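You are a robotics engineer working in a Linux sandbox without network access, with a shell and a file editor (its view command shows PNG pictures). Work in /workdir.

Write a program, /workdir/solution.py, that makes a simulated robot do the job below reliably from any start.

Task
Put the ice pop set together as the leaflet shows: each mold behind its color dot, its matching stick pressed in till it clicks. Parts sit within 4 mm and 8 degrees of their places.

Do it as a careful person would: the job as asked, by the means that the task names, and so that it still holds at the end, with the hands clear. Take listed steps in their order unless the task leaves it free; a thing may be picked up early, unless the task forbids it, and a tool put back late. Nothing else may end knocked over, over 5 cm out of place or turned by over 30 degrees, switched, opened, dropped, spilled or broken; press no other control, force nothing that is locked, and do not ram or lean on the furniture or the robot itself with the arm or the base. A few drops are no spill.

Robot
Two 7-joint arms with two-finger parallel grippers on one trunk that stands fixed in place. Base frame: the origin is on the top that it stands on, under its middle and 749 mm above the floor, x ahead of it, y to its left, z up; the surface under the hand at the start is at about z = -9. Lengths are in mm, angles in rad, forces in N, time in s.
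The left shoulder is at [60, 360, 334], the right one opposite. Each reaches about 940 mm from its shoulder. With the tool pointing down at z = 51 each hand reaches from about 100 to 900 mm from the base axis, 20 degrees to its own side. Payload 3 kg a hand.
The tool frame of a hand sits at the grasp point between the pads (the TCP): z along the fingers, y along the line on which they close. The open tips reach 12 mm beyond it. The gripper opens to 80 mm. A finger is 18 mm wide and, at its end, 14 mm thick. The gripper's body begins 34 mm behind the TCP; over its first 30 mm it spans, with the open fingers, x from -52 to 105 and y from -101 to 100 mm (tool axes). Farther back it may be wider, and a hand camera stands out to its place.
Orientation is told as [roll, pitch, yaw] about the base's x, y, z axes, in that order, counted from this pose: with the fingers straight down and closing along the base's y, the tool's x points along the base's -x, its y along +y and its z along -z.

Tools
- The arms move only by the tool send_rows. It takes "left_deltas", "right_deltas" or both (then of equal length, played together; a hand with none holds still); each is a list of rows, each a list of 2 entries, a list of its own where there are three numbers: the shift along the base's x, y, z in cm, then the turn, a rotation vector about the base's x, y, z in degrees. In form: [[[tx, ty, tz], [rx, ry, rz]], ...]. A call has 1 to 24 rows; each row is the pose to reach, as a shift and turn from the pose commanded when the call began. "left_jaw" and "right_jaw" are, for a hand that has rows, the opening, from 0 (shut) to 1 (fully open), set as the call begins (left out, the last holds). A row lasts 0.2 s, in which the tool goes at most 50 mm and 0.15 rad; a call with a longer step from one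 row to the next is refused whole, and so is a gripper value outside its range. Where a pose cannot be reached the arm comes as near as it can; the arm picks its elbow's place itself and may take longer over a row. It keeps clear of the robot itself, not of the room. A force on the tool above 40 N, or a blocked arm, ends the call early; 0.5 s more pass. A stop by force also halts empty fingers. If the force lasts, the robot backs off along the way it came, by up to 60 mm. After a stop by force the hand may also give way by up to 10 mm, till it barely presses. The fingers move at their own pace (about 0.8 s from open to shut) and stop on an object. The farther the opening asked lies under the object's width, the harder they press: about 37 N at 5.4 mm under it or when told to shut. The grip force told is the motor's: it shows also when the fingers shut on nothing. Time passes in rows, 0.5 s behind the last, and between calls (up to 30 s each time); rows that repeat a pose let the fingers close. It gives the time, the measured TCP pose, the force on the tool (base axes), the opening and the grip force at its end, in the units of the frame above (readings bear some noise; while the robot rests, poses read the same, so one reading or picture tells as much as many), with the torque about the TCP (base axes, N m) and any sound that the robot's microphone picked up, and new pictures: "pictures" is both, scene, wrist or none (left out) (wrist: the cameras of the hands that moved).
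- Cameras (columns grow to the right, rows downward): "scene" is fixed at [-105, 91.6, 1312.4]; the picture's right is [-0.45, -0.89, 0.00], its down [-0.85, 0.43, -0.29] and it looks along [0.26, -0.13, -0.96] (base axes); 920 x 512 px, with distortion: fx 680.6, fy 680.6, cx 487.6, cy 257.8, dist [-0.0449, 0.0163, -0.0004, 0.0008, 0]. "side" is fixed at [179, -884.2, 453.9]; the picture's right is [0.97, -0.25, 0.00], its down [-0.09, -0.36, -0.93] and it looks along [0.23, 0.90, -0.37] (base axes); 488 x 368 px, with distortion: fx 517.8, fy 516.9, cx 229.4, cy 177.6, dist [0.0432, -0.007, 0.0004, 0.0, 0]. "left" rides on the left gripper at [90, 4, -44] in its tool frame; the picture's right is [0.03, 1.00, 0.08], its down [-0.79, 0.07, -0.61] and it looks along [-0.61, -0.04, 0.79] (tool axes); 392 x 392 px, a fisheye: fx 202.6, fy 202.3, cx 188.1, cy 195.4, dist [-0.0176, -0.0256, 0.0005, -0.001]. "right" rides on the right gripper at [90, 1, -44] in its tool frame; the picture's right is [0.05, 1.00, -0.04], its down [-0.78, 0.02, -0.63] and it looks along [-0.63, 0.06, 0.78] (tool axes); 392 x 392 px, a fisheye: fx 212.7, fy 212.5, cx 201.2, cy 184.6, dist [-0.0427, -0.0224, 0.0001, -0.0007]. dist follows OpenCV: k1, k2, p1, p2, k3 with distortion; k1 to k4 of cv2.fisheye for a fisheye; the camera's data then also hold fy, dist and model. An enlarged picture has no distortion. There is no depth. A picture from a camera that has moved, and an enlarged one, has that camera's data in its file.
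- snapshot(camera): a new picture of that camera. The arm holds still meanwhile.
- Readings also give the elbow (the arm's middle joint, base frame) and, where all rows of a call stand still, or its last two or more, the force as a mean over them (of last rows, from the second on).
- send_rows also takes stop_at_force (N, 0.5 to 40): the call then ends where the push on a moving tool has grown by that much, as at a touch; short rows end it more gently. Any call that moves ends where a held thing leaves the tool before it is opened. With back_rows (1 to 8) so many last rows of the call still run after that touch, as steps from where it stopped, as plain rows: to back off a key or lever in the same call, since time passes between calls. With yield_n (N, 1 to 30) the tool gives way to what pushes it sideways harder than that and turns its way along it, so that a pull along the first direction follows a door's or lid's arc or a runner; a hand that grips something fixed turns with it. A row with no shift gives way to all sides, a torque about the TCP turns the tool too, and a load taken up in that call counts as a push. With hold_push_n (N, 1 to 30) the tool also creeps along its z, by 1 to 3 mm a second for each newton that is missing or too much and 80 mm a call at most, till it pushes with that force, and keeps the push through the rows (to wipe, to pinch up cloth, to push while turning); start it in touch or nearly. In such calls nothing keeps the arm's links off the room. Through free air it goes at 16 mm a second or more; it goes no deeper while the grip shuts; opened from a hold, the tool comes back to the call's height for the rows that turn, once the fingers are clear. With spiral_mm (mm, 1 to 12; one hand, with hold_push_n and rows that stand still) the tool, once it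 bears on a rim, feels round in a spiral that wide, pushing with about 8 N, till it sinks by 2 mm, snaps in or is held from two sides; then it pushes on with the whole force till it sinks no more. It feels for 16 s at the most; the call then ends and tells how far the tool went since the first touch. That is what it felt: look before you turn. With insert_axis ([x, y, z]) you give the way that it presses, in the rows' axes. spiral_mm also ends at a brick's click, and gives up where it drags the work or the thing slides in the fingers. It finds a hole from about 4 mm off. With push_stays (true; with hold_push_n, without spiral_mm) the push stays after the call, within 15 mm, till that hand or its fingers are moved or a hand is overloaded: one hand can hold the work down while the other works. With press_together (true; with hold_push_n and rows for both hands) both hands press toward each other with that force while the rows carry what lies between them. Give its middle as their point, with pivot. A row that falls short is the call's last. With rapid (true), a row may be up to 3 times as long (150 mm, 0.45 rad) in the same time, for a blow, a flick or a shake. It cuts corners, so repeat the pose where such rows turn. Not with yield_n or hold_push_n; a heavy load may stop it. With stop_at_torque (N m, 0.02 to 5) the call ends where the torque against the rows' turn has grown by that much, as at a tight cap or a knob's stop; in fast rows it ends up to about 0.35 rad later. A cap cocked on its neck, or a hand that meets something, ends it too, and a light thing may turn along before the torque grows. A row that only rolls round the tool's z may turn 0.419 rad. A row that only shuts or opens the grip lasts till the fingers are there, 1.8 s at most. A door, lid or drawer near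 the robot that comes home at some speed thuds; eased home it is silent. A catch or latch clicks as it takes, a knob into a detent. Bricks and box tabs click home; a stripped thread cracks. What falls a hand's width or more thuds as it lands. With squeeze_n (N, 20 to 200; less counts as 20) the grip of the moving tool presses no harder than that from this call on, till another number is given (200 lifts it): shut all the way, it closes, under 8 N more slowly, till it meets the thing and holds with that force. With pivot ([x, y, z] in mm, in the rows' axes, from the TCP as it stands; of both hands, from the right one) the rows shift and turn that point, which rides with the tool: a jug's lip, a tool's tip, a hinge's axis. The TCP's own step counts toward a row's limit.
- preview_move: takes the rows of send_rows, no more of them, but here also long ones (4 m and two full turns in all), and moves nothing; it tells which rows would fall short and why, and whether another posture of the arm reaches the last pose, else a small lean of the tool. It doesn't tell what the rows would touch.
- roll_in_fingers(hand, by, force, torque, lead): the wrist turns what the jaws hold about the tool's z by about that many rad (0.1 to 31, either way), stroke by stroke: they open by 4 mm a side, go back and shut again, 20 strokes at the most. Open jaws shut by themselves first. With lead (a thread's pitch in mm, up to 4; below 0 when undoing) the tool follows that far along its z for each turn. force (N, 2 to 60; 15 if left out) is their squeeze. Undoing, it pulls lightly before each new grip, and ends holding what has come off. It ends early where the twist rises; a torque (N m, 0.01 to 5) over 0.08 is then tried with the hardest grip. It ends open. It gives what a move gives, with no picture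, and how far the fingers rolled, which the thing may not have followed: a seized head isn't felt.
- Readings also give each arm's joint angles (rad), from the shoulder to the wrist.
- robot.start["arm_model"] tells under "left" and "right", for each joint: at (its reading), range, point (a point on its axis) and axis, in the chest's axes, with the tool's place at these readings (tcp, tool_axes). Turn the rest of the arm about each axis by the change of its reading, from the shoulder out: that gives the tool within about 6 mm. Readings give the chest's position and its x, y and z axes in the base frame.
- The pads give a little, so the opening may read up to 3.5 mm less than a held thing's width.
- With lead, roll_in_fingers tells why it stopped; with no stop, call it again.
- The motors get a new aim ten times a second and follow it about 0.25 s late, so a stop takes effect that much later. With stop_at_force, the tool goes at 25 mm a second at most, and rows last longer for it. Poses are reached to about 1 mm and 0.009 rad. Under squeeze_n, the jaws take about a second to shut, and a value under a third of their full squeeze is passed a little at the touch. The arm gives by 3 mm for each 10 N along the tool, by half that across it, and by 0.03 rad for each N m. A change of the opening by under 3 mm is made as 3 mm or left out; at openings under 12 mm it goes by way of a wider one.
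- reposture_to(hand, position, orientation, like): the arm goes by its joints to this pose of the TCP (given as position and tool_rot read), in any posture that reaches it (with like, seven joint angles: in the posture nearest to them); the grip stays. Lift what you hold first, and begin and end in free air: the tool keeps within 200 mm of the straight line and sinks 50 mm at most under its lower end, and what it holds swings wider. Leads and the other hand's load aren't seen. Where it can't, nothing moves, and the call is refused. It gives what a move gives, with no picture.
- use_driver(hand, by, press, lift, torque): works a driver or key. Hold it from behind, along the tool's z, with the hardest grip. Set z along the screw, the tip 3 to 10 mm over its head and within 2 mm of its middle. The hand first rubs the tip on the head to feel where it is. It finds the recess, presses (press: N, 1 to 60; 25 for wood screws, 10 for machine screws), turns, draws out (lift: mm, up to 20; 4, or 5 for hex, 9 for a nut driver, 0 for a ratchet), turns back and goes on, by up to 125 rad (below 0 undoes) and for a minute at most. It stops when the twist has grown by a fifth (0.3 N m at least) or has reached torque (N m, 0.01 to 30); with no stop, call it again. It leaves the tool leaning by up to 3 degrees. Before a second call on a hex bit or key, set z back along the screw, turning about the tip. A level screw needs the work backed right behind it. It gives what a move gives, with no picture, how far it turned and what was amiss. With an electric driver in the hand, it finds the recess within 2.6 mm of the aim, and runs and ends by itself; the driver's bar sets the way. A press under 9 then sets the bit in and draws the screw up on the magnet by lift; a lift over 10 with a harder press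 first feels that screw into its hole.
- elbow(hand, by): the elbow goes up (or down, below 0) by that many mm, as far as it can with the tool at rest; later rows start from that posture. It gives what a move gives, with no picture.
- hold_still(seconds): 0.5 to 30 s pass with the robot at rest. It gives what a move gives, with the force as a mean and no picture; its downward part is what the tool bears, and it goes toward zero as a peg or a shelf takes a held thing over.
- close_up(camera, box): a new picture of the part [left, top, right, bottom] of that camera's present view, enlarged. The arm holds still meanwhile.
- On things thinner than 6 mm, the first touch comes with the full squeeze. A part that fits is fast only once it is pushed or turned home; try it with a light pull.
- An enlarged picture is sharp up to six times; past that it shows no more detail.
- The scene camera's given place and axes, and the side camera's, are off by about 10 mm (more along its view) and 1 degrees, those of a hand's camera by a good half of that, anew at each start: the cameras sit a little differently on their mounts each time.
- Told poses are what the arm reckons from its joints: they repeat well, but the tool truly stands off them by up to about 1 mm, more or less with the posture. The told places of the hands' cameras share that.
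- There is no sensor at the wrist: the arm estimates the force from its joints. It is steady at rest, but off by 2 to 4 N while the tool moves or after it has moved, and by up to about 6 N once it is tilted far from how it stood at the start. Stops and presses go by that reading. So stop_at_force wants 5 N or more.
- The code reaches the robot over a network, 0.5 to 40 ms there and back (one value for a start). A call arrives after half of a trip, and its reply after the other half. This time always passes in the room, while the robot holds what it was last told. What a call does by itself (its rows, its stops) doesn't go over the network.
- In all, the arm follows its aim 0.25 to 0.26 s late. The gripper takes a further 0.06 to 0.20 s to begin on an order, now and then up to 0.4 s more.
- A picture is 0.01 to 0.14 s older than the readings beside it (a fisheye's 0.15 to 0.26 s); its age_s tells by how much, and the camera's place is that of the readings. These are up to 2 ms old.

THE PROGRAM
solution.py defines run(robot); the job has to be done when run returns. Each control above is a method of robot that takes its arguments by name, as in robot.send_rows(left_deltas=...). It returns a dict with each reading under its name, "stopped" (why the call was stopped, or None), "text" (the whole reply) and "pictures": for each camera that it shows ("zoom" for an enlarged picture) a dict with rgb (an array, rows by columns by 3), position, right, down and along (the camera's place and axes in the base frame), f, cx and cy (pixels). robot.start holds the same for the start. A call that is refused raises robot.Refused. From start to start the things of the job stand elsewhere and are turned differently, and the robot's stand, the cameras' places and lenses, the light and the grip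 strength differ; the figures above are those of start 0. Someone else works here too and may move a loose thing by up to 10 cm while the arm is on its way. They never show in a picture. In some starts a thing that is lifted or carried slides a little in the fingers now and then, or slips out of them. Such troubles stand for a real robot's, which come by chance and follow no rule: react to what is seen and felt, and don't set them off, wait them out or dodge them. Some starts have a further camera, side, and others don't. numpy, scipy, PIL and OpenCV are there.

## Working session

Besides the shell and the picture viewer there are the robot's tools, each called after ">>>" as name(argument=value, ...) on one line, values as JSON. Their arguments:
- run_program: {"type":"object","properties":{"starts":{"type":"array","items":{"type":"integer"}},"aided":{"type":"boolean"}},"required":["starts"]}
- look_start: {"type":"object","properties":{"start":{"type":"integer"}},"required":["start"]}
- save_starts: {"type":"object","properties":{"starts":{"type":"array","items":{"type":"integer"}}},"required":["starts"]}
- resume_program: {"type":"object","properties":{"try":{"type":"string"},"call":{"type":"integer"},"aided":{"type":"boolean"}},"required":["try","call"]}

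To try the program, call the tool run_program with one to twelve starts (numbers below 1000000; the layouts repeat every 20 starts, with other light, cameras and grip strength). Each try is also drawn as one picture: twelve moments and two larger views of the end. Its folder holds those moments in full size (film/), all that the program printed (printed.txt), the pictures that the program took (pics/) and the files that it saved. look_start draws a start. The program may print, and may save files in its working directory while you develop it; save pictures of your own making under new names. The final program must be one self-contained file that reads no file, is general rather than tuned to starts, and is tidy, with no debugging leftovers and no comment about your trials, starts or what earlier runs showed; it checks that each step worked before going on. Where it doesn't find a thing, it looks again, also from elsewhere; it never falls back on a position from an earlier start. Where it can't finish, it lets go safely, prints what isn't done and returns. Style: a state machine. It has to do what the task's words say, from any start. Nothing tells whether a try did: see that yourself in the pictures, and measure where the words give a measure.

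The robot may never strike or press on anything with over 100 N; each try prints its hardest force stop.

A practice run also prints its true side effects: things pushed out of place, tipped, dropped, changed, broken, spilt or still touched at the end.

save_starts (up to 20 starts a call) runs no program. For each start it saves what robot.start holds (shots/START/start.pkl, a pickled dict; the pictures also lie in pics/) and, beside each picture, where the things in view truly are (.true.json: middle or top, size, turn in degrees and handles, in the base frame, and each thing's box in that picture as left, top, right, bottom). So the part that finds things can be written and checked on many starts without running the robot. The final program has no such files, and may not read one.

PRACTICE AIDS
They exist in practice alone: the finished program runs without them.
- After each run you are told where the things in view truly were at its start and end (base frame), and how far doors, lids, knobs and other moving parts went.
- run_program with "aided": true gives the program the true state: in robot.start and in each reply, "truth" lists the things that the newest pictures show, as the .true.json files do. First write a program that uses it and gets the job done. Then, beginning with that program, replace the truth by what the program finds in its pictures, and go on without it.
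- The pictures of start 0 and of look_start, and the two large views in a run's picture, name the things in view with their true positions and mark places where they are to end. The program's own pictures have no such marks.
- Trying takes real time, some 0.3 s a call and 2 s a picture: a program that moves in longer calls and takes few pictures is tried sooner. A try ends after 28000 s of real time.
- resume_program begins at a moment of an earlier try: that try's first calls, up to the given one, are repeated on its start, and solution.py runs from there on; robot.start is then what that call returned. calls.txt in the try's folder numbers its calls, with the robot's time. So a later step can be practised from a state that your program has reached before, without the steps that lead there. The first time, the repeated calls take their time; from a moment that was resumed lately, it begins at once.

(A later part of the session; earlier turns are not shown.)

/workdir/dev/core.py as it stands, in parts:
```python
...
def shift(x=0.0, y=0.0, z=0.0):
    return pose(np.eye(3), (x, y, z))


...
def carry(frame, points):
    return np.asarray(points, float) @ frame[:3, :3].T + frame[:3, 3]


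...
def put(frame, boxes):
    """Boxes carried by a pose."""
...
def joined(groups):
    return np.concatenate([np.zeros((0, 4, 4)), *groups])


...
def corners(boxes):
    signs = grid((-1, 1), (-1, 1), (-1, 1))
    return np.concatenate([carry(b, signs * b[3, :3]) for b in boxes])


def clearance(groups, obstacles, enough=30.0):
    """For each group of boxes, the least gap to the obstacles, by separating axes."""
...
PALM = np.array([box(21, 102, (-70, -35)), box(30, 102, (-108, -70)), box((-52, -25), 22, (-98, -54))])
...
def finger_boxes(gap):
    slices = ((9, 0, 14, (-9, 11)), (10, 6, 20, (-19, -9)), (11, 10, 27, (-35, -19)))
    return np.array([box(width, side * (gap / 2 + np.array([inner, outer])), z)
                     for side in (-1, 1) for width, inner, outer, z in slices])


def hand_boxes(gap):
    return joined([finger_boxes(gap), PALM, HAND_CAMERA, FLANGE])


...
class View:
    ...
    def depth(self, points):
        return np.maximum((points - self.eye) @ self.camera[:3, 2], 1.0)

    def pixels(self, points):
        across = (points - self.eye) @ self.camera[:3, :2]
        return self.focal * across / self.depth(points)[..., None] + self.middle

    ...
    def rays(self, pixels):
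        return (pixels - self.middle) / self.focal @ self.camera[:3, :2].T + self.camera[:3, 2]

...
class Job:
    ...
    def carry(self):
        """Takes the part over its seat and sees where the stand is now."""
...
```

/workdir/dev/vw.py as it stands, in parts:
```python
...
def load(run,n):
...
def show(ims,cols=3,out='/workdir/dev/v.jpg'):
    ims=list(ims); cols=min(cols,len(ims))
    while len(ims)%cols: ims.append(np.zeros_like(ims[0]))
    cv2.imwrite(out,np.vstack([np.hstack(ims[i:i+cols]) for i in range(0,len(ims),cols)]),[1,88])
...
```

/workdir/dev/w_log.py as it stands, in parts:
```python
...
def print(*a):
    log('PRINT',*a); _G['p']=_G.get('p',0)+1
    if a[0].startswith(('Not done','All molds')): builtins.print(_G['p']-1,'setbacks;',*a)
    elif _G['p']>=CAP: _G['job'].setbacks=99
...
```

View /workdir/runs/013_start6/film.png

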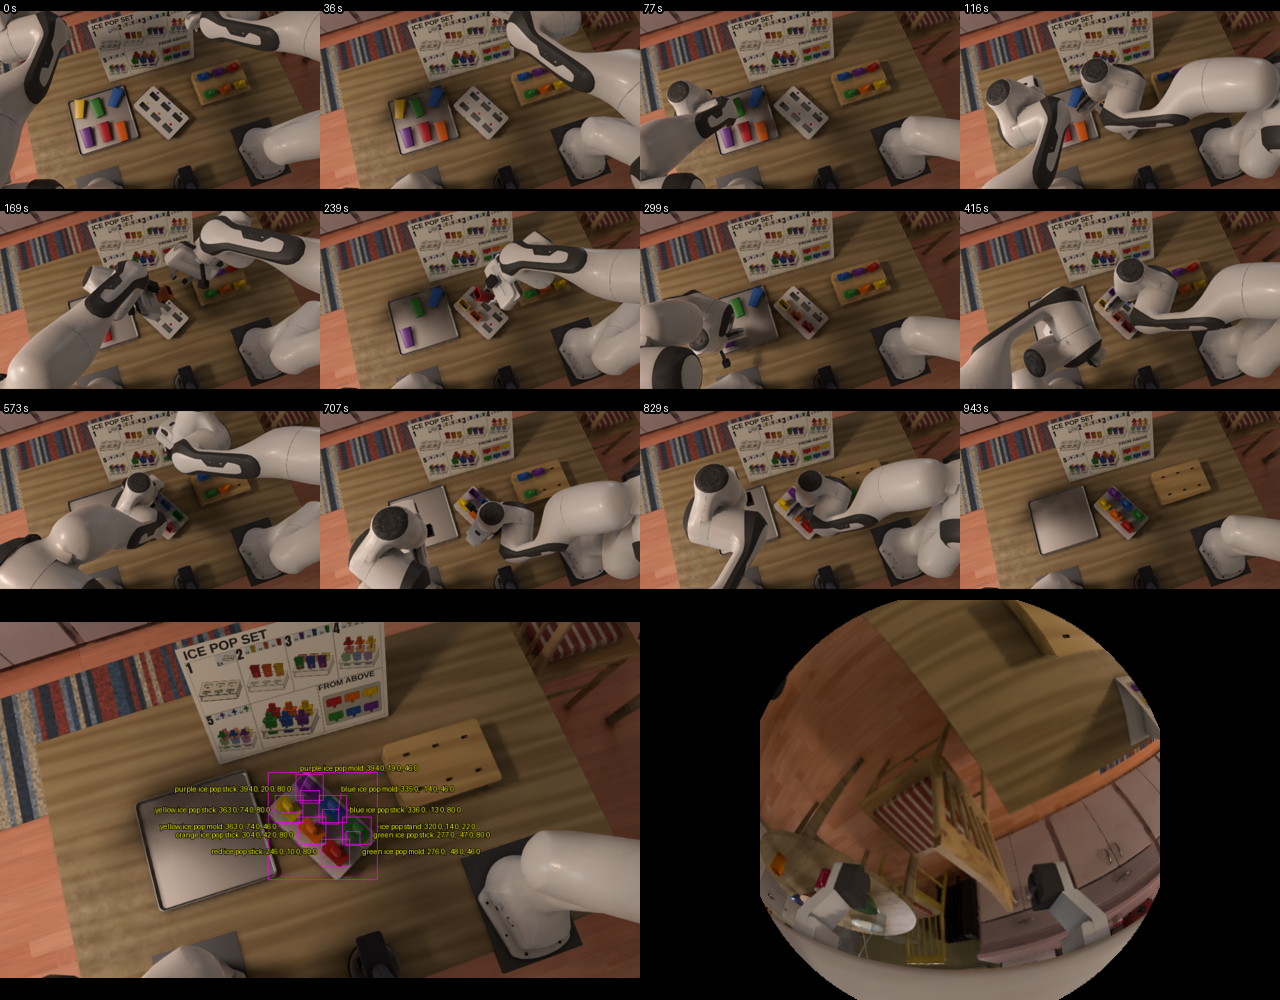

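```bash
cd /workdir/runs; sed -n 312,327p 013_start3/log.txt | cut -c1-420; echo; sed -n 520,560p 013_start3/log.txt | cut -c1-200; echo; sed -n 1096,1122p 013_start3/log.txt | cut -c1-200; echo; sed -n 1262,1300p 013_start9/log.txt | cut -c1-200
```

```text
 400.8     send left [340.6 129.2 237.4] off [ 0.3 -0.5  0. ] gap 52.0 F [-0.4 -0.3  1.2]   ['head pan, tilt: [-0.26, 1.127]']
 402.6     repo left [367.1 100.4 226.4] off [ 0.2 -0.5 -0.2] gap 52.0 F [-3.  -1.3  1.3]   ['head pan, tilt: [-0.26, 1.127]']
 404.4     repo left [351.7 173.7 164.1] off [ 0.1 -0.6 -0. ] gap 52.0 F [-0.6 -0.8  0.6]   ['head pan, tilt: [-0.26, 1.127]']
 406.2     repo left [226.8 257.4 123.2] off [ 0.1 -1.  -0. ] gap 52.0 F [ 0.6  0.  -0.7]   ['head pan, tilt: [-0.26, 1.127]']
 407.2     send left [226.9 257.4 123.4] off [ 0.2 -1.   0.2] gap 52.0 F [ 0.4  0.1 -0.7]   ['head pan, tilt: [-0.26, 1.127]']
 407.2   refit purple mold [61] [0.88] [0.6 0.3] ERR [ 1.4  0.  -0.4] tilt 86/86
 407.2 == PICK purple mold call 267
 407.2   plan purple mold cost 8.1 left z -45 w 44 open 51 tilt 4 lift 110 [ 1.5 -0.2 -0.7  2.9  2.7 -0.4 -1.9]
 412.9     send left [226.9 257.4 123.3] off [ 0.2 -1.   0.1] gap 52.0 F [ 0.6  0.  -0.8]   ['head pan, tilt: [-0.26, 1.127]']
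 414.6     send left [228.8 257.7  96.8] off [-2.2 -0.5 33.5] gap 52.0 F [-1.2  0.1  0.6] NOT REACHED  ['left hand out of reach, approached as far as the arm can: row 2 (row 2: joint 5 at its end (1 is at the shoulder); short by 14.0 mm and 0.0 rad)', 'head pan, tilt: [-0.26, 1.127]']
 414.6 PRINT purple mold, pick: the hand didn't get down to it
 414.6 == RECOVER purple mold call 269
 415.6     send left [228.8 257.7  96.8] off [ 0.  0. -0.] gap 52.0 F [-1.1  0.3  0.3]   ['head pan, tilt: [-0.26, 1.127]']
 416.5     send right [ 470.3 -599.1  350.2] off [-0.2 -0.1  0.1] gap 40.5 F [ 2.   0.6 -1. ]   ['head pan, tilt: [-0.26, 1.127]']
 417.6     send left [228.9 258.5 134.2] off [  0.1   0.8 -20. ] gap 52.0 F [-0.9 -0.6 -0.8] NOT REACHED  ["left hand out of reach, approached as far as the arm can: row 3 (row 3: the arm would meet the robot's body; short by 6.0 mm and 0.0 rad)", 'head pan, tilt: [-0.26, 1.127]']
 417.6 == SURVEY purple mold call 272

 644.8     send left [221.3 258.   49.2] off [ 0.3 -0.   0.2] gap 55.2 F [-0.2 -1.   1.7]   ['head pan, tilt: [-0.26, 1.127]']
 646.9     send left [213.4 258.1  11.9] off [-0.4  0.1  0.2] gap 55.2 F [ 0.5 -0.6  1.7]   ['head pan, tilt: [-0.26, 1.127]']
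 649.0     send left [213.7 258.   11.9] off [-0.1 -0.   0.2] gap 42.6 F [ 0.5 -0.6  1.8]   ['head pan, tilt: [-0.26, 1.127]']
 650.2     send left [213.5 258.   36.7] off [-0.3  0.1 -0. ] gap 42.6 F [-0.2 -0.4 -1.1]   ['head pan, tilt: [-0.26, 1.127]']
 651.1     send left [213.3 258.2  75.2] off [-0.5  0.2  0.5] gap 42.6 F [-0.8 -0.4 -1.6]   ['head pan, tilt: [-0.26, 1.127]']
 651.1 == ROUTE purple mold call 416
 651.1 == HAND_OVER purple mold call 416
 653.9     repo left [327.8 110.3  95.4] off [-0.1 -0.3  0.2] gap 42.6 F [-1.3  0.5 -0.4]   ['head pan, tilt: [-0.26, 1.127]']
 653.9 REFUSED reposture_to it found no way there; nothing moved
 655.5     send left [345.1  99.8 101.5] off [0.6 0.2 0.3] gap 42.6 F [-0.9 -1.  -1. ]   ['head pan, tilt: [-0.26, 1.127]']
 656.8     send left [360.7  91.3 108.7] off [-0.   0.   0.8] gap 42.6 F [-0.8 -0.1 -1.6]   ['head pan, tilt: [-0.26, 1.127]']
 658.1     send left [376.1  85.3 114.2] off [-0.2  0.4 -0.5] gap 42.6 F [-1.7 -0.5 -1.2]   ['head pan, tilt: [-0.26, 1.127]']
 659.4     send left [390.8  81.2 121.4] off [-0.2  0.7 -0.2] gap 42.6 F [-0.8 -0.7 -0.8]   ['head pan, tilt: [-0.26, 1.127]']
 660.5     send left [404.6  78.1 127.7] off [ 0.   0.3 -0.6] gap 42.6 F [-1.9 -0.5 -1.5]   ['head pan, tilt: [-0.26, 1.127]']
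 661.6     send left [416.7  76.3 134.5] off [-0.1 -0.2 -0.2] gap 42.6 F [-1.6 -0.2 -1.7]   ['head pan, tilt: [-0.26, 1.127]']
 662.7     send left [427.9  76.5 140.6] off [ 0.3 -0.1 -0.1] gap 42.6 F [-2.4 -0.7 -1.7]   ['head pan, tilt: [-0.26, 1.127]']
 663.6     send left [436.9  77.9 146.1] off [ 0.1  0.4 -0.1] gap 42.6 F [-1.6 -0.8 -1.5]   ['head pan, tilt: [-0.26, 1.127]']
 665.8     repo left [453.5  80.1 175.8] off [-0.1  0.1  0.1] gap 42.6 F [ 1.  -1.  -1.3]   ['head pan, tilt: [-0.26, 1.127]']
 667.9     repo left [410.1  20.1 211.8] off [ 0.2 -0.1  0.2] gap 42.6 F [ 0.   1.2 -1.8]   ['head pan, tilt: [-0.26, 1.127]']
 670.1     send right [ 470.7 -599.3  350. ] off [ 0.2 -0.3 -0.1] gap 45.5 F [-0.4 -2.9 -0.2]   ['head pan, tilt: [-0.26, 1.127]']
 671.9     repo right [ 525.  -298.8  330.6] off [-0.4  0.6  0.4] gap 45.5 F [-0.9 -2.2 -0.6]   ['head pan, tilt: [-0.26, 1.127]']
 673.7     repo right [409.5 -61.9 313.8] off [-0.2 -0.   0.2] gap 45.5 F [-0.9 -3.5  0.4]   ['head pan, tilt: [-0.26, 1.127]']
 674.6     send right [409.8 -62.2 313.9] off [ 0.1 -0.3  0.3] gap 45.5 F [-0.9 -3.6  0.3]   ['head pan, tilt: [-0.26, 1.127]']
 674.6   hold left [97, 98] [0.94] [ 1.1  0.2 -0.1] [-0.  -0.1  0.1] ERR [ 0.2 -1.1  1. ] tilt 37/38
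 675.7     send right [409.8 -43.1 288.7] off [-0.1 -0.3 -0.3] gap 45.5 F [ 0.8 -2.5  0.3]   ['head pan, tilt: [-0.26, 1.127]']
 677.8     send right [409.8 -25.6 267.8] off [ 0.2 -7.2 10.5] gap 45.8 F [-0.7 -1.5  0.4] NOT REACHED stopped in row 5 (right hand): the force on the tool changed by as much as was asked (hand on the
 677.8 PRINT purple mold, hand_over: the other hand didn't get to it
 677.8 == RECOVER purple mold call 436
 678.8     send left [410.   21.6 209.1] off [ 0.1  1.4 -2.5] gap 42.6 F [-0.6  0.3 -2.5]   ['head pan, tilt: [-0.26, 1.127]']
 679.7     send right [409.9 -25.8 267.7] off [ 0.1 -0.2 -0.1] gap 45.8 F [-0.6 -1.3  0.3]   ['head pan, tilt: [-0.26, 1.127]']
 681.2     send right [410.  -69.1 322. ] off [-0.2 -0.4 -1. ] gap 45.5 F [-0.2 -0.6 -2.5]   ['head pan, tilt: [-0.26, 1.127]']
 681.2 == SURVEY purple mold call 439
 683.1     repo right [ 522.8 -303.5  334.5] off [ 0.4 -0.2 -0.1] gap 45.5 F [-1.6 -0.6  1. ]   ['head pan, tilt: [-0.26, 1.127]']
 685.0     repo right [ 470.4 -599.2  350.4] off [-0.1 -0.2  0.3] gap 45.5 F [-0.2 -1.   0.5]   ['head pan, tilt: [-0.26, 1.127]']
 686.4     repo left [481.  -22.  314.6] off [-0.   0.1  0.6] gap 42.6 F [-1.9 -0.8 -2.8]   ['head pan, tilt: [-0.26, 1.127]']
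 689.5     repo left [469.7 600.8 349.6] off [-0.3  0.6 -0.1] gap 42.6 F [ 0.2 -1.  -0.5]   ['head pan, tilt: [-0.26, 1.127]']
 689.5   stand 100 True [] [ 271.7 -102.4   44.6] 2.1 ('TRUE', [271.0, -104.0], 2.0)
 689.5   search yellow stick [101] 0 None 
 689.5   search yellow stick [102] 0.43 None 
 689.5   search orange stick [101] 0 None 
 689.5   search orange stick [102] 0 None 

1275.4     send left [ 207.3 -318.7  111.4] off [ 0.   1.1 -0.1] gap 23.0 F [-0.9 -0.6 -0.9]   ['head pan, tilt: [-0.26, 1.127]']
1277.1     send left [ 207.4 -318.7  196.4] off [ 0.1  1.1 -0.1] gap 23.0 F [-0.9 -0.2 -0.8]   ['head pan, tilt: [-0.26, 1.127]']
1277.1 == ROUTE blue stick call 855
1277.1 == CARRY blue stick call 855
1279.0     repo left [ 293.5 -251.5  230.2] off [0.5 0.9 0.2] gap 23.0 F [-1.2 -0.8 -0.6]   ['head pan, tilt: [-0.26, 1.127]']
1281.5     repo left [ 272.2 -137.1  231.2] off [-0.2 -0.7  0. ] gap 23.0 F [-1.4 -0.8 -0.6]   ['head pan, tilt: [-0.26, 1.127]']
1282.5     send left [ 272.3 -137.   231.2] off [-0.1 -0.6  0. ] gap 23.0 F [-1.5 -0.5 -0.4]   ['head pan, tilt: [-0.26, 1.127]']
1282.5   stand 177 False [0.0] [ 271.2 -104.    44.6] 2.0 ('TRUE', [272.0, -104.0], 2.0)
1282.5 PRINT blue stick, carry: the stand isn't where it was
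1282.5 == RECOVER blue stick call 859
1283.5     send left [ 272.3 -137.   231.2] off [-0.1 -0.6  0. ] gap 23.0 F [-1.2 -0.9 -0.5]   ['head pan, tilt: [-0.26, 1.127]']
1284.4     send right [ 470.4 -599.1  350.1] off [-0.1 -0.1 -0. ] gap 22.5 F [-0.2 -1.2  0.5]   ['head pan, tilt: [-0.26, 1.127]']
1284.4 == SURVEY blue stick call 861
1286.8     repo left [549.6 159.2 290.9] off [ 0.3  0.2 -0.5] gap 23.0 F [-2.2 -1.5 -1. ]   ['head pan, tilt: [-0.26, 1.127]']
1288.9     repo left [469.7 600.4 349.6] off [-0.3  0.2 -0.1] gap 23.0 F [ 0.8 -0.2 -0.1]   ['head pan, tilt: [-0.26, 1.127]']
1288.9   stand 179 True [] [ 271.2 -104.    44.6] 3.1 ('TRUE', [272.0, -104.0], 2.0)
1288.9   search green stick [180] 0 None 
1288.9   search green stick [181] 0.94 [ 306.5 -368.    59.6] ERR [ 0.5 -1.   0.6] tilt 0/0
1288.9 == ROUTE blue stick call 867
1288.9 == CARRY blue stick call 867
1292.3     repo left [548.8 158.  291.3] off [-0.3 -0.6  0.2] gap 23.0 F [-0.4 -1.  -0.4]   ['head pan, tilt: [-0.26, 1.127]']
1294.5     repo left [ 273.  -137.4  231.1] off [-0.  -1.  -0.1] gap 23.0 F [-0.9 -0.1 -0.2]   ['head pan, tilt: [-0.26, 1.127]']
1294.5     posture off left [ 1.3  0.  -0.1  2.5  0.8  0.2 -1.1] [ 0.8  0.   0.4  2.5  0.8  0.2 -1. ]
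1295.5     send left [ 273.4 -137.3  231.2] off [ 0.4 -0.9  0. ] gap 23.0 F [-0.6 -0.2 -0.1]   ['head pan, tilt: [-0.26, 1.127]']
1295.5   stand 182 False [0.0] [ 271.2 -104.    44.6] 3.1 ('TRUE', [272.0, -104.0], 2.0)
1295.5 PRINT blue stick, carry: the stand isn't where it was
1295.5 == RECOVER blue stick call 871

1503.9     repo left [272.9 -96.4 338.4] off [-0.4 -0.2 -0.3] gap 80.2 F [ 0.5  0.4 -2.2]   ['head pan, tilt: [-0.225, 1.18]']
1505.9     repo left [179.5  69.3 226. ] off [-0.   0.5  0.1] gap 80.2 F [ 0.8  1.6 -2.1]   ['head pan, tilt: [-0.225, 1.18]']
1506.9     send left [179.6  69.  226.3] off [0.1 0.2 0.4] gap 80.2 F [ 0.9  1.7 -2.1]   ['head pan, tilt: [-0.225, 1.18]']
1508.9     repo left [240.6 -17.  292.4] off [ 0.5 -0.2  0.1] gap 80.2 F [ 2.7  0.7 -1.7]   ['head pan, tilt: [-0.225, 1.18]']
1510.7     repo left [198.6 -40.  296.5] off [ 0.1 -0.2  0.1] gap 80.2 F [ 1.9  1.3 -2. ]   ['head pan, tilt: [-0.225, 1.18]']
1512.6     repo left [203.4  35.7 235.5] off [ 0.3 -0.2  0.1] gap 80.2 F [2.6 0.8 0.1]   ['head pan, tilt: [-0.225, 1.18]']
1513.6     send left [203.2  35.7 235.4] off [ 0.1 -0.2 -0. ] gap 80.2 F [2.8 0.8 0.1]   ['head pan, tilt: [-0.225, 1.18]']
1513.6   stand 202 True [1.0] [215.7 -36.7  44.3] -156.9 ('TRUE', [216.0, -36.0], -157.0)
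1513.6   stand 203 True [1.0] [216.1 -36.3  44.3] -156.7 ('TRUE', [216.0, -36.0], -157.0)
1513.6   stand 204 True [0.95] [216.4 -37.2  44.3] -156.7 ('TRUE', [216.0, -36.0], -157.0)
1513.6   stand 205 True [0.97] [216.5 -36.6  44.3] -156.8 ('TRUE', [216.0, -36.0], -157.0)
1513.6   refit yellow stick [202, 203, 204, 205] [0.96] [2.  1.1] ERR [ 1.1 -0.5 -0.3] tilt 1/0
1513.6   refit orange stick [202, 203, 204, 205] [0.86] [2.7 2.4] ERR [ 0.4  0.3 -0.9] tilt 1/0
1513.6   refit red stick [202, 203, 204, 205] [0.99] [2.7 2.5] ERR [-1.1  0.2 -1.2] tilt 2/0
1513.6   refit purple stick [202, 203, 204, 205] [0.99] [2.4 1.4] ERR [ 0.8 -1.9 -0.6] tilt 1/0
1513.6   refit blue stick [202, 203, 204, 205] [0.88] [2.7 2.4] ERR [ 0.   1.1 -1.2] tilt 2/0
1513.6   refit green stick [202, 203, 204, 205] [0.97] [3.5 0.7] ERR [ 1.2 -1.1 -1.6] tilt 1/0
1513.6 PRINT green stick, inspect: it doesn't sit right
1513.6 == RECOVER green stick call 1001
1515.0     send left [203.2  35.7 235.4] off [ 0.1 -0.2 -0. ] gap 80.2 F [2.8 0.7 0. ]   ['head pan, tilt: [-0.225, 1.18]']
1516.0     send right [ 470.7 -599.5  350.5] off [ 0.1 -0.1 -0. ] gap 79.8 F [ 1.9 -0.9  1.7]   ['head pan, tilt: [-0.225, 1.18]']
1516.0 == SURVEY green stick call 1003
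1518.2     repo left [458.1 231.1 292.9] off [0.  0.1 0.5] gap 80.2 F [-0.4  2.2 -1.6]   ['head pan, tilt: [-0.225, 1.18]']
1520.4     repo left [470.2 600.2 350.1] off [0.3 0.4 0.6] gap 80.2 F [ 0.4 -1.6 -0.3]   ['head pan, tilt: [-0.225, 1.18]']
1520.4   stand 207 True [] [216.  -36.4  44.3] -156.8 ('TRUE', [216.0, -36.0], -157.0)
1520.4 == CHOOSE green stick call 1009
1520.4 == APPROACH green stick call 1009
1520.4   plan green stick cost 3.4 left z 19 w 12 open 28 tilt 1 lift 110 [ 1.  -0.3  0.   2.7 -0.   0.7  1.4]
1528.3     send left [470.4 599.7 349.9] off [ 0.5 -0.1  0.4] gap 28.1 F [ 0.3 -1.7 -0.3]   ['head pan, tilt: [-0.225, 1.18]']
1530.5     repo left [488.7 249.6 276.5] off [-0.2 -0.5 -0.2] gap 28.1 F [-0.6  1.2 -0.9]   ['head pan, tilt: [-0.225, 1.18]']
1532.5     repo left [264.9  19.7 211.7] off [-0.2 -0.1  0.3] gap 28.1 F [ 1.7  0.6 -1.9]   ['head pan, tilt: [-0.225, 1.18]']
1533.5     send left [265.2  19.8 211.5] off [ 0.1 -0.   0.1] gap 28.1 F [ 1.7  1.1 -1.7]   ['head pan, tilt: [-0.225, 1.18]']
1533.5   refit green stick [210] [0.0] [0. 0.] ERR [ 0.8 -0.8 -1.6] tilt 1/0
1533.5   search green stick [210] 0.6 None 
1533.5 PRINT green stick, approach: it isn't where it was
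1533.5 == FINISH green stick call 1014
1535.8     repo left [489.6 251.1 276.6] off [ 0.5  0.5 -0.1] gap 28.1 F [ 0.4  0.5 -2.1]   ['head pan, tilt: [-0.225, 1.18]']
1538.0     repo left [469.8 599.9 349.3] off [-0.1  0.1 -0.2] gap 28.1 F [ 0.5 -0.6  0.3]   ['head pan, tilt: [-0.225, 1.18]']
1538.0 PRINT Not done: green stick.
```

```bash
cd /workdir/runs; sed -n 200,262p 013_start6/log.txt | cut -c1-170; grep -h "stand " 013_start*/log.txt | grep -v PRINT | awk '{print $4,$5}' | tr '\n' ' '
```

```text
 522.4   refit orange stick [87] [0.72] [2.8 4.1] ERR [-0.1 -1.2  1. ] tilt 0/0
 522.4   refit red stick [87] [0.9] [0.9 1.8] ERR [-0.9  0.3  0.9] tilt 0/0
 522.4   refit purple stick [87] [0.85] [1.1 2. ] ERR [-0.6  0.5  0.9] tilt 0/0
 522.4   refit yellow stick [87] [0.98] [1.3 0.3] ERR [0.  0.3 0.9] tilt 0/0
 522.4 == PICK yellow stick call 353
 522.4   plan yellow stick cost 4.4 left z 19 w 12 open 28 tilt 0 lift 110 [ 0.9  0.9  0.5  1.1 -0.4  1.2 -3.3]
 530.6   refit yellow stick [88] [0.98] [0.2 0.2] ERR [-0.2  0.3  0.8] tilt 0/0
 535.3     send left [ 328.6 -352.8   88.2] off [0.4 0.2 0.4] gap 12.3 F [-0.8  0.6  1. ]   
 536.4     send left [ 328.  -353.2  113.4] off [-0.4 -0.3  0.6] gap 12.3 F [-0.7  0.1 -1.2]   
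 537.9     send left [ 328.7 -352.3  197.5] off [ 0.2  0.5 -0.3] gap 12.3 F [ 0.1  0.2 -0.8]   
 537.9 == ROUTE yellow stick call 361
 537.9 == CARRY yellow stick call 361
 542.9     send left [363.3  74.9 233. ] off [-0.   0.   0.5] gap 12.3 F [1.5 0.9 0.3]   
 542.9   stand 89 True [1.0] [320.   14.3  47.2] 29.2 ('TRUE', [320.0, 14.0], 29.0)
 542.9 == SET_IN yellow stick call 365
 548.6   watch True [  -1.5  281.  -177.6]
 549.5   hold left [90, 91] [0.95] [ 0.5 -0.1  1.2] [ 0.3 -0.3 -0.1] ERR [ 0.5 -0.2 -0.3] tilt 0/0
 549.5   refit yellow mold [92, 93] [0.99] [0.9 0.1] ERR [-0.  -0.5  0.8] tilt 0/0
 550.6     send left [363.1  74.1 213.5] off [-0.4  0.3 -0.2] gap 12.3 F [1.  1.6 0.7]   
 552.5     send left [363.   74.  178.9] off [-0.4  0.2  0.2] gap 12.3 F [1.5 1.2 1.1]   
 554.2     send left [363.6  73.6 151. ] off [ 0.2 -0.2  0.3] gap 12.3 F [ 1.7  1.4 -0.5]   
 554.2 == PRESS yellow stick call 376
 556.0     send left [363.8  73.9 134.5] off [ 0.4  0.1 21.8] gap 12.3 F [1.4 0.9 0. ] NOT REACHED stopped in row 7 (left hand): the force on the tool changed by as much 
 556.9     send left [363.   73.9 133. ] off [-0.3  0.   0.5] gap 12.3 F [2.2 0.9 2.8]   
 557.8     send left [363.2  73.7 132.9] off [-0.1 -0.2  2.4] gap 12.3 F [1.2 1.3 6. ]   
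 558.8     send left [363.4  73.4 132.9] off [ 0.1 -0.5  4.4] gap 12.3 F [ 0.   2.4 11.1]   
 559.6     send left [363.3  73.5 132.4] off [-0.  -0.4  5.9] gap 12.3 F [ 0.5  2.8 14.3]   
 560.6     send left [363.1  73.3 128.3] off [-0.2 -0.6  3.8] gap 12.3 F [1.4 2.  9.3]   
 561.5     send left [363.4  73.  126.2] off [ 0.1 -0.9  3.7] gap 12.3 F [0.6 2.2 9.3]   
 562.4     send left [363.5  73.1 124.1] off [ 0.2 -0.8  3.6] gap 12.3 F [0.5 1.8 9.5]   
 563.3     send left [363.4  72.9 122. ] off [ 0.1 -1.   3.5] gap 12.3 F [0.3 1.6 9. ]   
 564.2     send left [363.2  73.2 120.8] off [-0.1 -0.7  4.3] gap 12.3 F [1.1 1.9 9.4]   
 565.1     send left [363.1  73.2 118.1] off [-0.2 -0.7  3.6] gap 12.3 F [1.7 1.5 9.2]   
 566.0     send left [363.   73.1 116.2] off [-0.3 -0.8  3.7] gap 12.3 F [1.4 1.3 9.3]   
 566.9     send left [363.3  73.  114.2] off [-0.  -0.9  3.7] gap 12.3 F [0.2 1.9 8.6]   
 567.8     send left [363.3  73.3 112. ] off [-0.  -0.6  3.5] gap 12.3 F [-0.6  2.   9.3]   
 568.7     send left [362.9  73.2 110.4] off [-0.4 -0.7  3.9] gap 12.3 F [ 0.2  2.6 11. ]   
 569.6     send left [363.3  73.1 107.6] off [-0.  -0.8  3.1] gap 12.3 F [-0.8  2.6  8.5]   ['heard: snap']
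 570.5     send left [362.9  73.1 107.1] off [-0.4 -0.8  4.6] gap 12.3 F [ 0.3  2.3 11.4]   
 571.4     send left [363.4  73.2 107. ] off [ 0.1 -0.7  6.5] gap 12.3 F [-1.9  2.1 15.4]   
 572.3     send left [363.4  73.2 106.9] off [ 0.1 -0.7  8.4] gap 12.3 F [-1.9  2.3 20.3]   
 573.2     send left [362.9  73.1 107.2] off [-0.5 -0.1 -0.2] gap 12.3 F [0.3 0.3 0.5]   
 577.2 == CHECK yellow stick call 399
 577.2   stand 94 True [0.99] [320.2  13.9  47.2] 29.1 ('TRUE', [320.0, 14.0], 29.0)
 577.2   refit yellow stick [95, 96] [0.96] [1.5 2.1] ERR [0.6 0.3 0.1] tilt 1/0
 577.2 == CHOOSE yellow stick call 402
 577.2 == APPROACH orange stick call 402
 577.2   plan orange stick cost 4.2 left z 19 w 12 open 28 tilt 0 lift 110 [ 1.2  0.6  0.   1.6 -0.   1.  -3.4]
 590.4   refit red stick [97] [0.99] [0.7 2.4] ERR [-0.2  0.4  0.9] tilt 0/0
 590.4   refit purple stick [97] [0.98] [0.4 0.1] ERR [-0.3  0.7  0.9] tilt 0/0
 590.4   refit blue stick [97] [0.87] [1.2 2.1] ERR [-0.   0.3  0.9] tilt 0/0
 590.4   refit green stick [97] [0.68] [1.8 0.5] ERR [0.8 2.  1. ] tilt 0/0
 590.4   refit orange stick [97] [0.83] [1.8 5. ] ERR [0.3 0.5 0.9] tilt 0/0
 590.4 == PICK orange stick call 407
 590.4   plan orange stick cost 4.2 left z 19 w 12 open 28 tilt 0 lift 110 [ 1.2  0.6 -0.   1.6  0.   1.  -3.3]
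 598.6   refit orange stick [98] [0.96] [0.5 0.2] ERR [-0.2  0.4  0.8] tilt 0/0
 603.3     send left [ 326.8 -282.8   87.3] off [-0.4  0.1 -0.3] gap 12.3 F [-0.2  0.5  0.9]   
 604.4     send left [ 326.9 -282.3  112.5] off [-0.4  0.5 -0.1] gap 12.3 F [-0.1 -0.2  0. ]   
 605.9     send left [ 327.7 -282.3  197.7] off [0.3 0.5 0.1] gap 12.3 F [ 0.7  0.1 -1. ]   
 605.9 == ROUTE orange stick call 416
 605.9 == CARRY orange stick call 416
 609.9     send left [304.6  41.6 232.3] off [ 0.1  0.1 -0.2] gap 12.3 F [ 0.6  1.5 -0.1]   
 609.9   stand 99 True [1.0] [319.9  14.1  47.2] 29.1 ('TRUE', [320.0, 14.0], 29.0)
True [] True [1.0] True [1.0] True [1.0] True [1.0] True [1.0] True [1.0] True [] True [1.0] True [1.0] True [1.0] True [1.0] True [] True [] True [1.0] True [1.0] True [] True [1.0] True [1.0] True [1.0] True [1.0] True [] True [] True [1.0] True [0.89] True [0.96] True [0.95] False [0.0] True [] False [0.0] True [] False [0.0] True [] False [0.0] True [] True [1.0] True [0.99] True [1.0] True [0.98] True [1.0] True [0.96] True [1.0] True [0.97] True [1.0] True [1.0] True [0.97] True [0.97] True [1.0] True [0.99] True [1.0] True [1.0] True [0.97] True [1.0] True [1.0] True [1.0] True [1.0] True [1.0] True [1.0] True [1.0] True [0.9] True [1.0] True [1.0] True [1.0] True [] True [1.0] True [1.0] True [0.98] True [0.98] True [] True [] True [1.0] True [1.0] True [] True [1.0] True [0.96] True [1.0] True [0.98] True [] True [0.99] True [1.0] True [0.99] True [1.0] True [] True [0.98] True [0.94] True [0.95] True [0.91] True [1.0] True [1.0] True [1.0] True [1.0] True [] True [] True [] True [0.97] True [1.0] True [1.0] True [1.0] True [0.95] True [0.97] True [] 
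```

```bash
cd /workdir; sed -n 513,519p runs/013_start3/log.txt | cut -c1-150; cat > dev/t13.py <<'E'
from vw import *
v,tb,e=load('013_start3',97); L=v.d['tools']['left']; R=v.d['tools']['right']; held=v.d['hold'][2]
print(inv(held)); 
R2=R@shift(z=norm(np.array([409.8,-62.2,313.9])-[409.8,-25.6,267.8]))
print(inv(L@held)@R2)
a=put(L,hand_boxes(42.6)); b=put(R2,hand_boxes(45.5))
M=np.array([[clearance(x[None,None],y[None],60)[0] for y in b] for x in a]); print(M.round())
E
python3 dev/t13.py; python3 dev/vw.py 013_start3 97 98 177 182; grep -n " 43[3-6]\b" runs/013_start3/calls.txt | cut -c1-400
```

```text
 636.5   refit purple mold [95] [0.87] [1.2 0.7] ERR [ 1.6 -0.  -0.4] tilt 86/86
 636.5 == PICK purple mold call 407
 636.5   plan purple mold cost 10.5 left z -66 w 42 open 55 tilt 11 lift 63 [ 0.7  0.3 -0.4  2.7 -2.7 -0.4 -3.2]
 642.0     send left [224.8 259.3  76.9] off [ 0.  -0.   0.5] gap 55.2 F [ 0.6 -0.9  0.6]   ['head pan, tilt: [-0.26, 1.127]']
 642.9     repo left [225.5 257.9  73.4] off [ 0.2 -0.2 -0.1] gap 55.2 F [-0.5  0.   0. ]   ['head pan, tilt: [-0.26, 1.127]']
 644.0     send left [222.8 258.4  60.8] off [-0.   0.3  0. ] gap 55.2 F [-0.8 -0.1  1.1]   ['head pan, tilt: [-0.26, 1.127]']
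 644.0   refit purple mold [96] [0.96] [0.5 0. ] ERR [ 2.1 -0.1 -0.4] tilt 86/86
[[  0.     1.     0.     0.  ]
 [  0.26  -0.    -0.97   3.86]
 [ -0.97  -0.    -0.26 -66.05]
 [  0.     0.     0.     1.  ]]
[[-1.    0.    0.   -0.12]
 [ 0.    1.   -0.    0.18]
 [-0.   -0.   -1.    6.6 ]
 [ 0.    0.    0.    1.  ]]
[[58. 60. 60. 53. 60. 60. 60. 60. 60. 60. 60. 60. 60.]
 [60. 60. 60. 50. 60. 60. 60. 60. 60. 60. 60. 60. 60.]
 [60. 60. 60. 47. 60. 60. 60. 60. 60. 60. 60. 60. 60.]
 [58. 60. 60. 53. 60. 60. 60. 60. 60. 60. 60. 60. 60.]
 [60. 60. 60. 50. 60. 60. 60. 60. 60. 60. 60. 60. 60.]
 [60. 60. 60. 47. 60. 60. 60. 60. 60. 60. 60. 60. 60.]
 [60. 60. 60. 30. 48. 56. 60. 60. 60. 60. 60. 60. 60.]
 [60. 60. 60. 30. 40. 47. 51. 60. 60. 60. 60. 60. 60.]
 [60. 60. 60.  6. 17. 25. 32. 60. 60. 60. 60. 60. 60.]
 [60. 60. 60. 60. 60. 60. 60. 60. 60. 60. 60. 60. 60.]
 [60. 60. 60. 60. 60. 60. 60. 60. 60. 60. 60. 60. 60.]
 [60. 60. 60. 52. 52. 50. 30. 60. 60. 60. 60. 60. 60.]
 [60. 60. 60. 60. 56. 54. 37. 60. 60. 60. 60. 60. 60.]]
280:280 434.0 s reposture_to
281:281 435.6 s reposture_to
282:282 436.6 s reposture_to
```

View /workdir/dev/v.jpg

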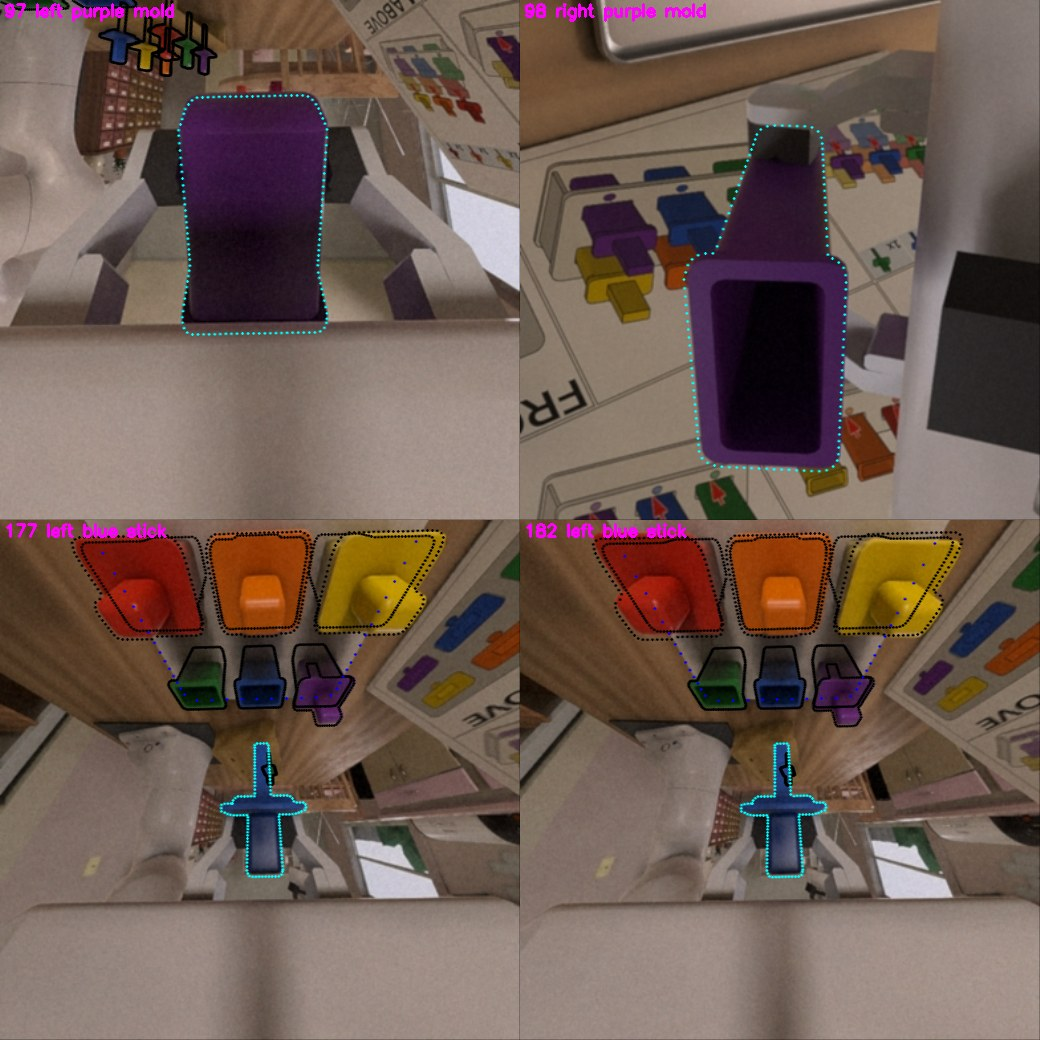

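```bash
cd /workdir; cat > dev/t13.py <<'E'
from vw import *
def wire(v,boxes,size=700,crop=None):
    im=cv2.resize(v.raw[...,::-1],(size,size)); k=size/v.raw.shape[0]
    for b in boxes:
        c=corners([b])
        for i in range(8):
            for j in (1,2,4):
                if not i&j:
                    P=np.linspace(c[i],c[i|j],12); P=P[v.depth(P)>8]
                    if len(P)>1: cv2.polylines(im,[np.int32(v.pixels(P)*k)],False,(0,255,0),1)
    return im
v,tb,e=load('013_start3',97); a=wire(v,put(v.d['tools']['left'],finger_boxes(42.6)))
v,tb,e=load('013_start3',98); b=wire(v,put(v.d['tools']['left'],joined([finger_boxes(42.6),PALM])))
show([a,b],2)
E
python3 dev/t13.py
```

```text
(no output)
```

View /workdir/dev/v.jpg

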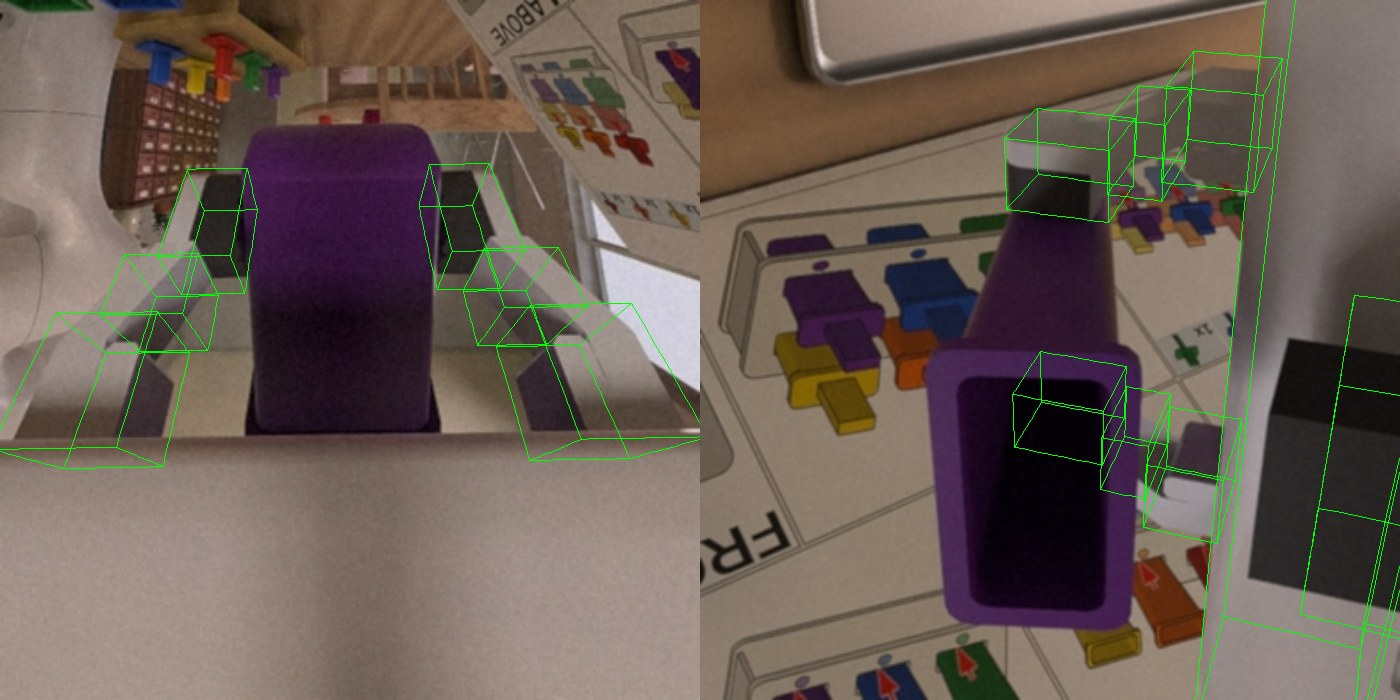

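```bash
cd /workdir; cat > dev/t13.py <<'E'
from vw import *
v,tb,e=load('013_start3',98); L=inv(v.d['tools']['left']); k=v.raw.shape[0]/700
eye=carry(L,v.eye)
for px in ((569,412),(548,578),(699,440),(699,610)):
    r=L[:3,:3]@v.rays(np.array(px)*k); print(eye+r*(-52-eye[0])/r[0])
r=L[:3,:3]@v.rays(np.array((589,340))*k)
for x in (-20,-25,-30): print(eye+r*(x-eye[0])/r[0])
E
python3 dev/t13.py; grep -h "plan.*mold" runs/013*/log.txt | awk '{print $9,$11,$13,$15}' | sort | uniq -c
```

```text
[-52.   -15.6  -45.14]
[-52.    16.74 -45.18]
[-52.   -14.82 -62.99]
[-52.    16.28 -68.08]
[-20.    -9.01 -44.61]
[-25.   -11.96 -44.92]
[-30.   -14.91 -45.22]
      1 -23 44 51 41
      1 -23 44 57 11
      2 -25 45 58 11
      2 -26 44 57 4
      2 -44 43 50 4
      6 -44 43 56 4
      4 -45 44 51 4
      2 -45 44 57 4
      5 -54 42 49 4
     14 -54 42 55 4
     12 -55 43 56 4
      2 -62 41 54 11
      2 -63 41 54 11
      1 -65 42 49 11
      1 -66 42 55 11
```

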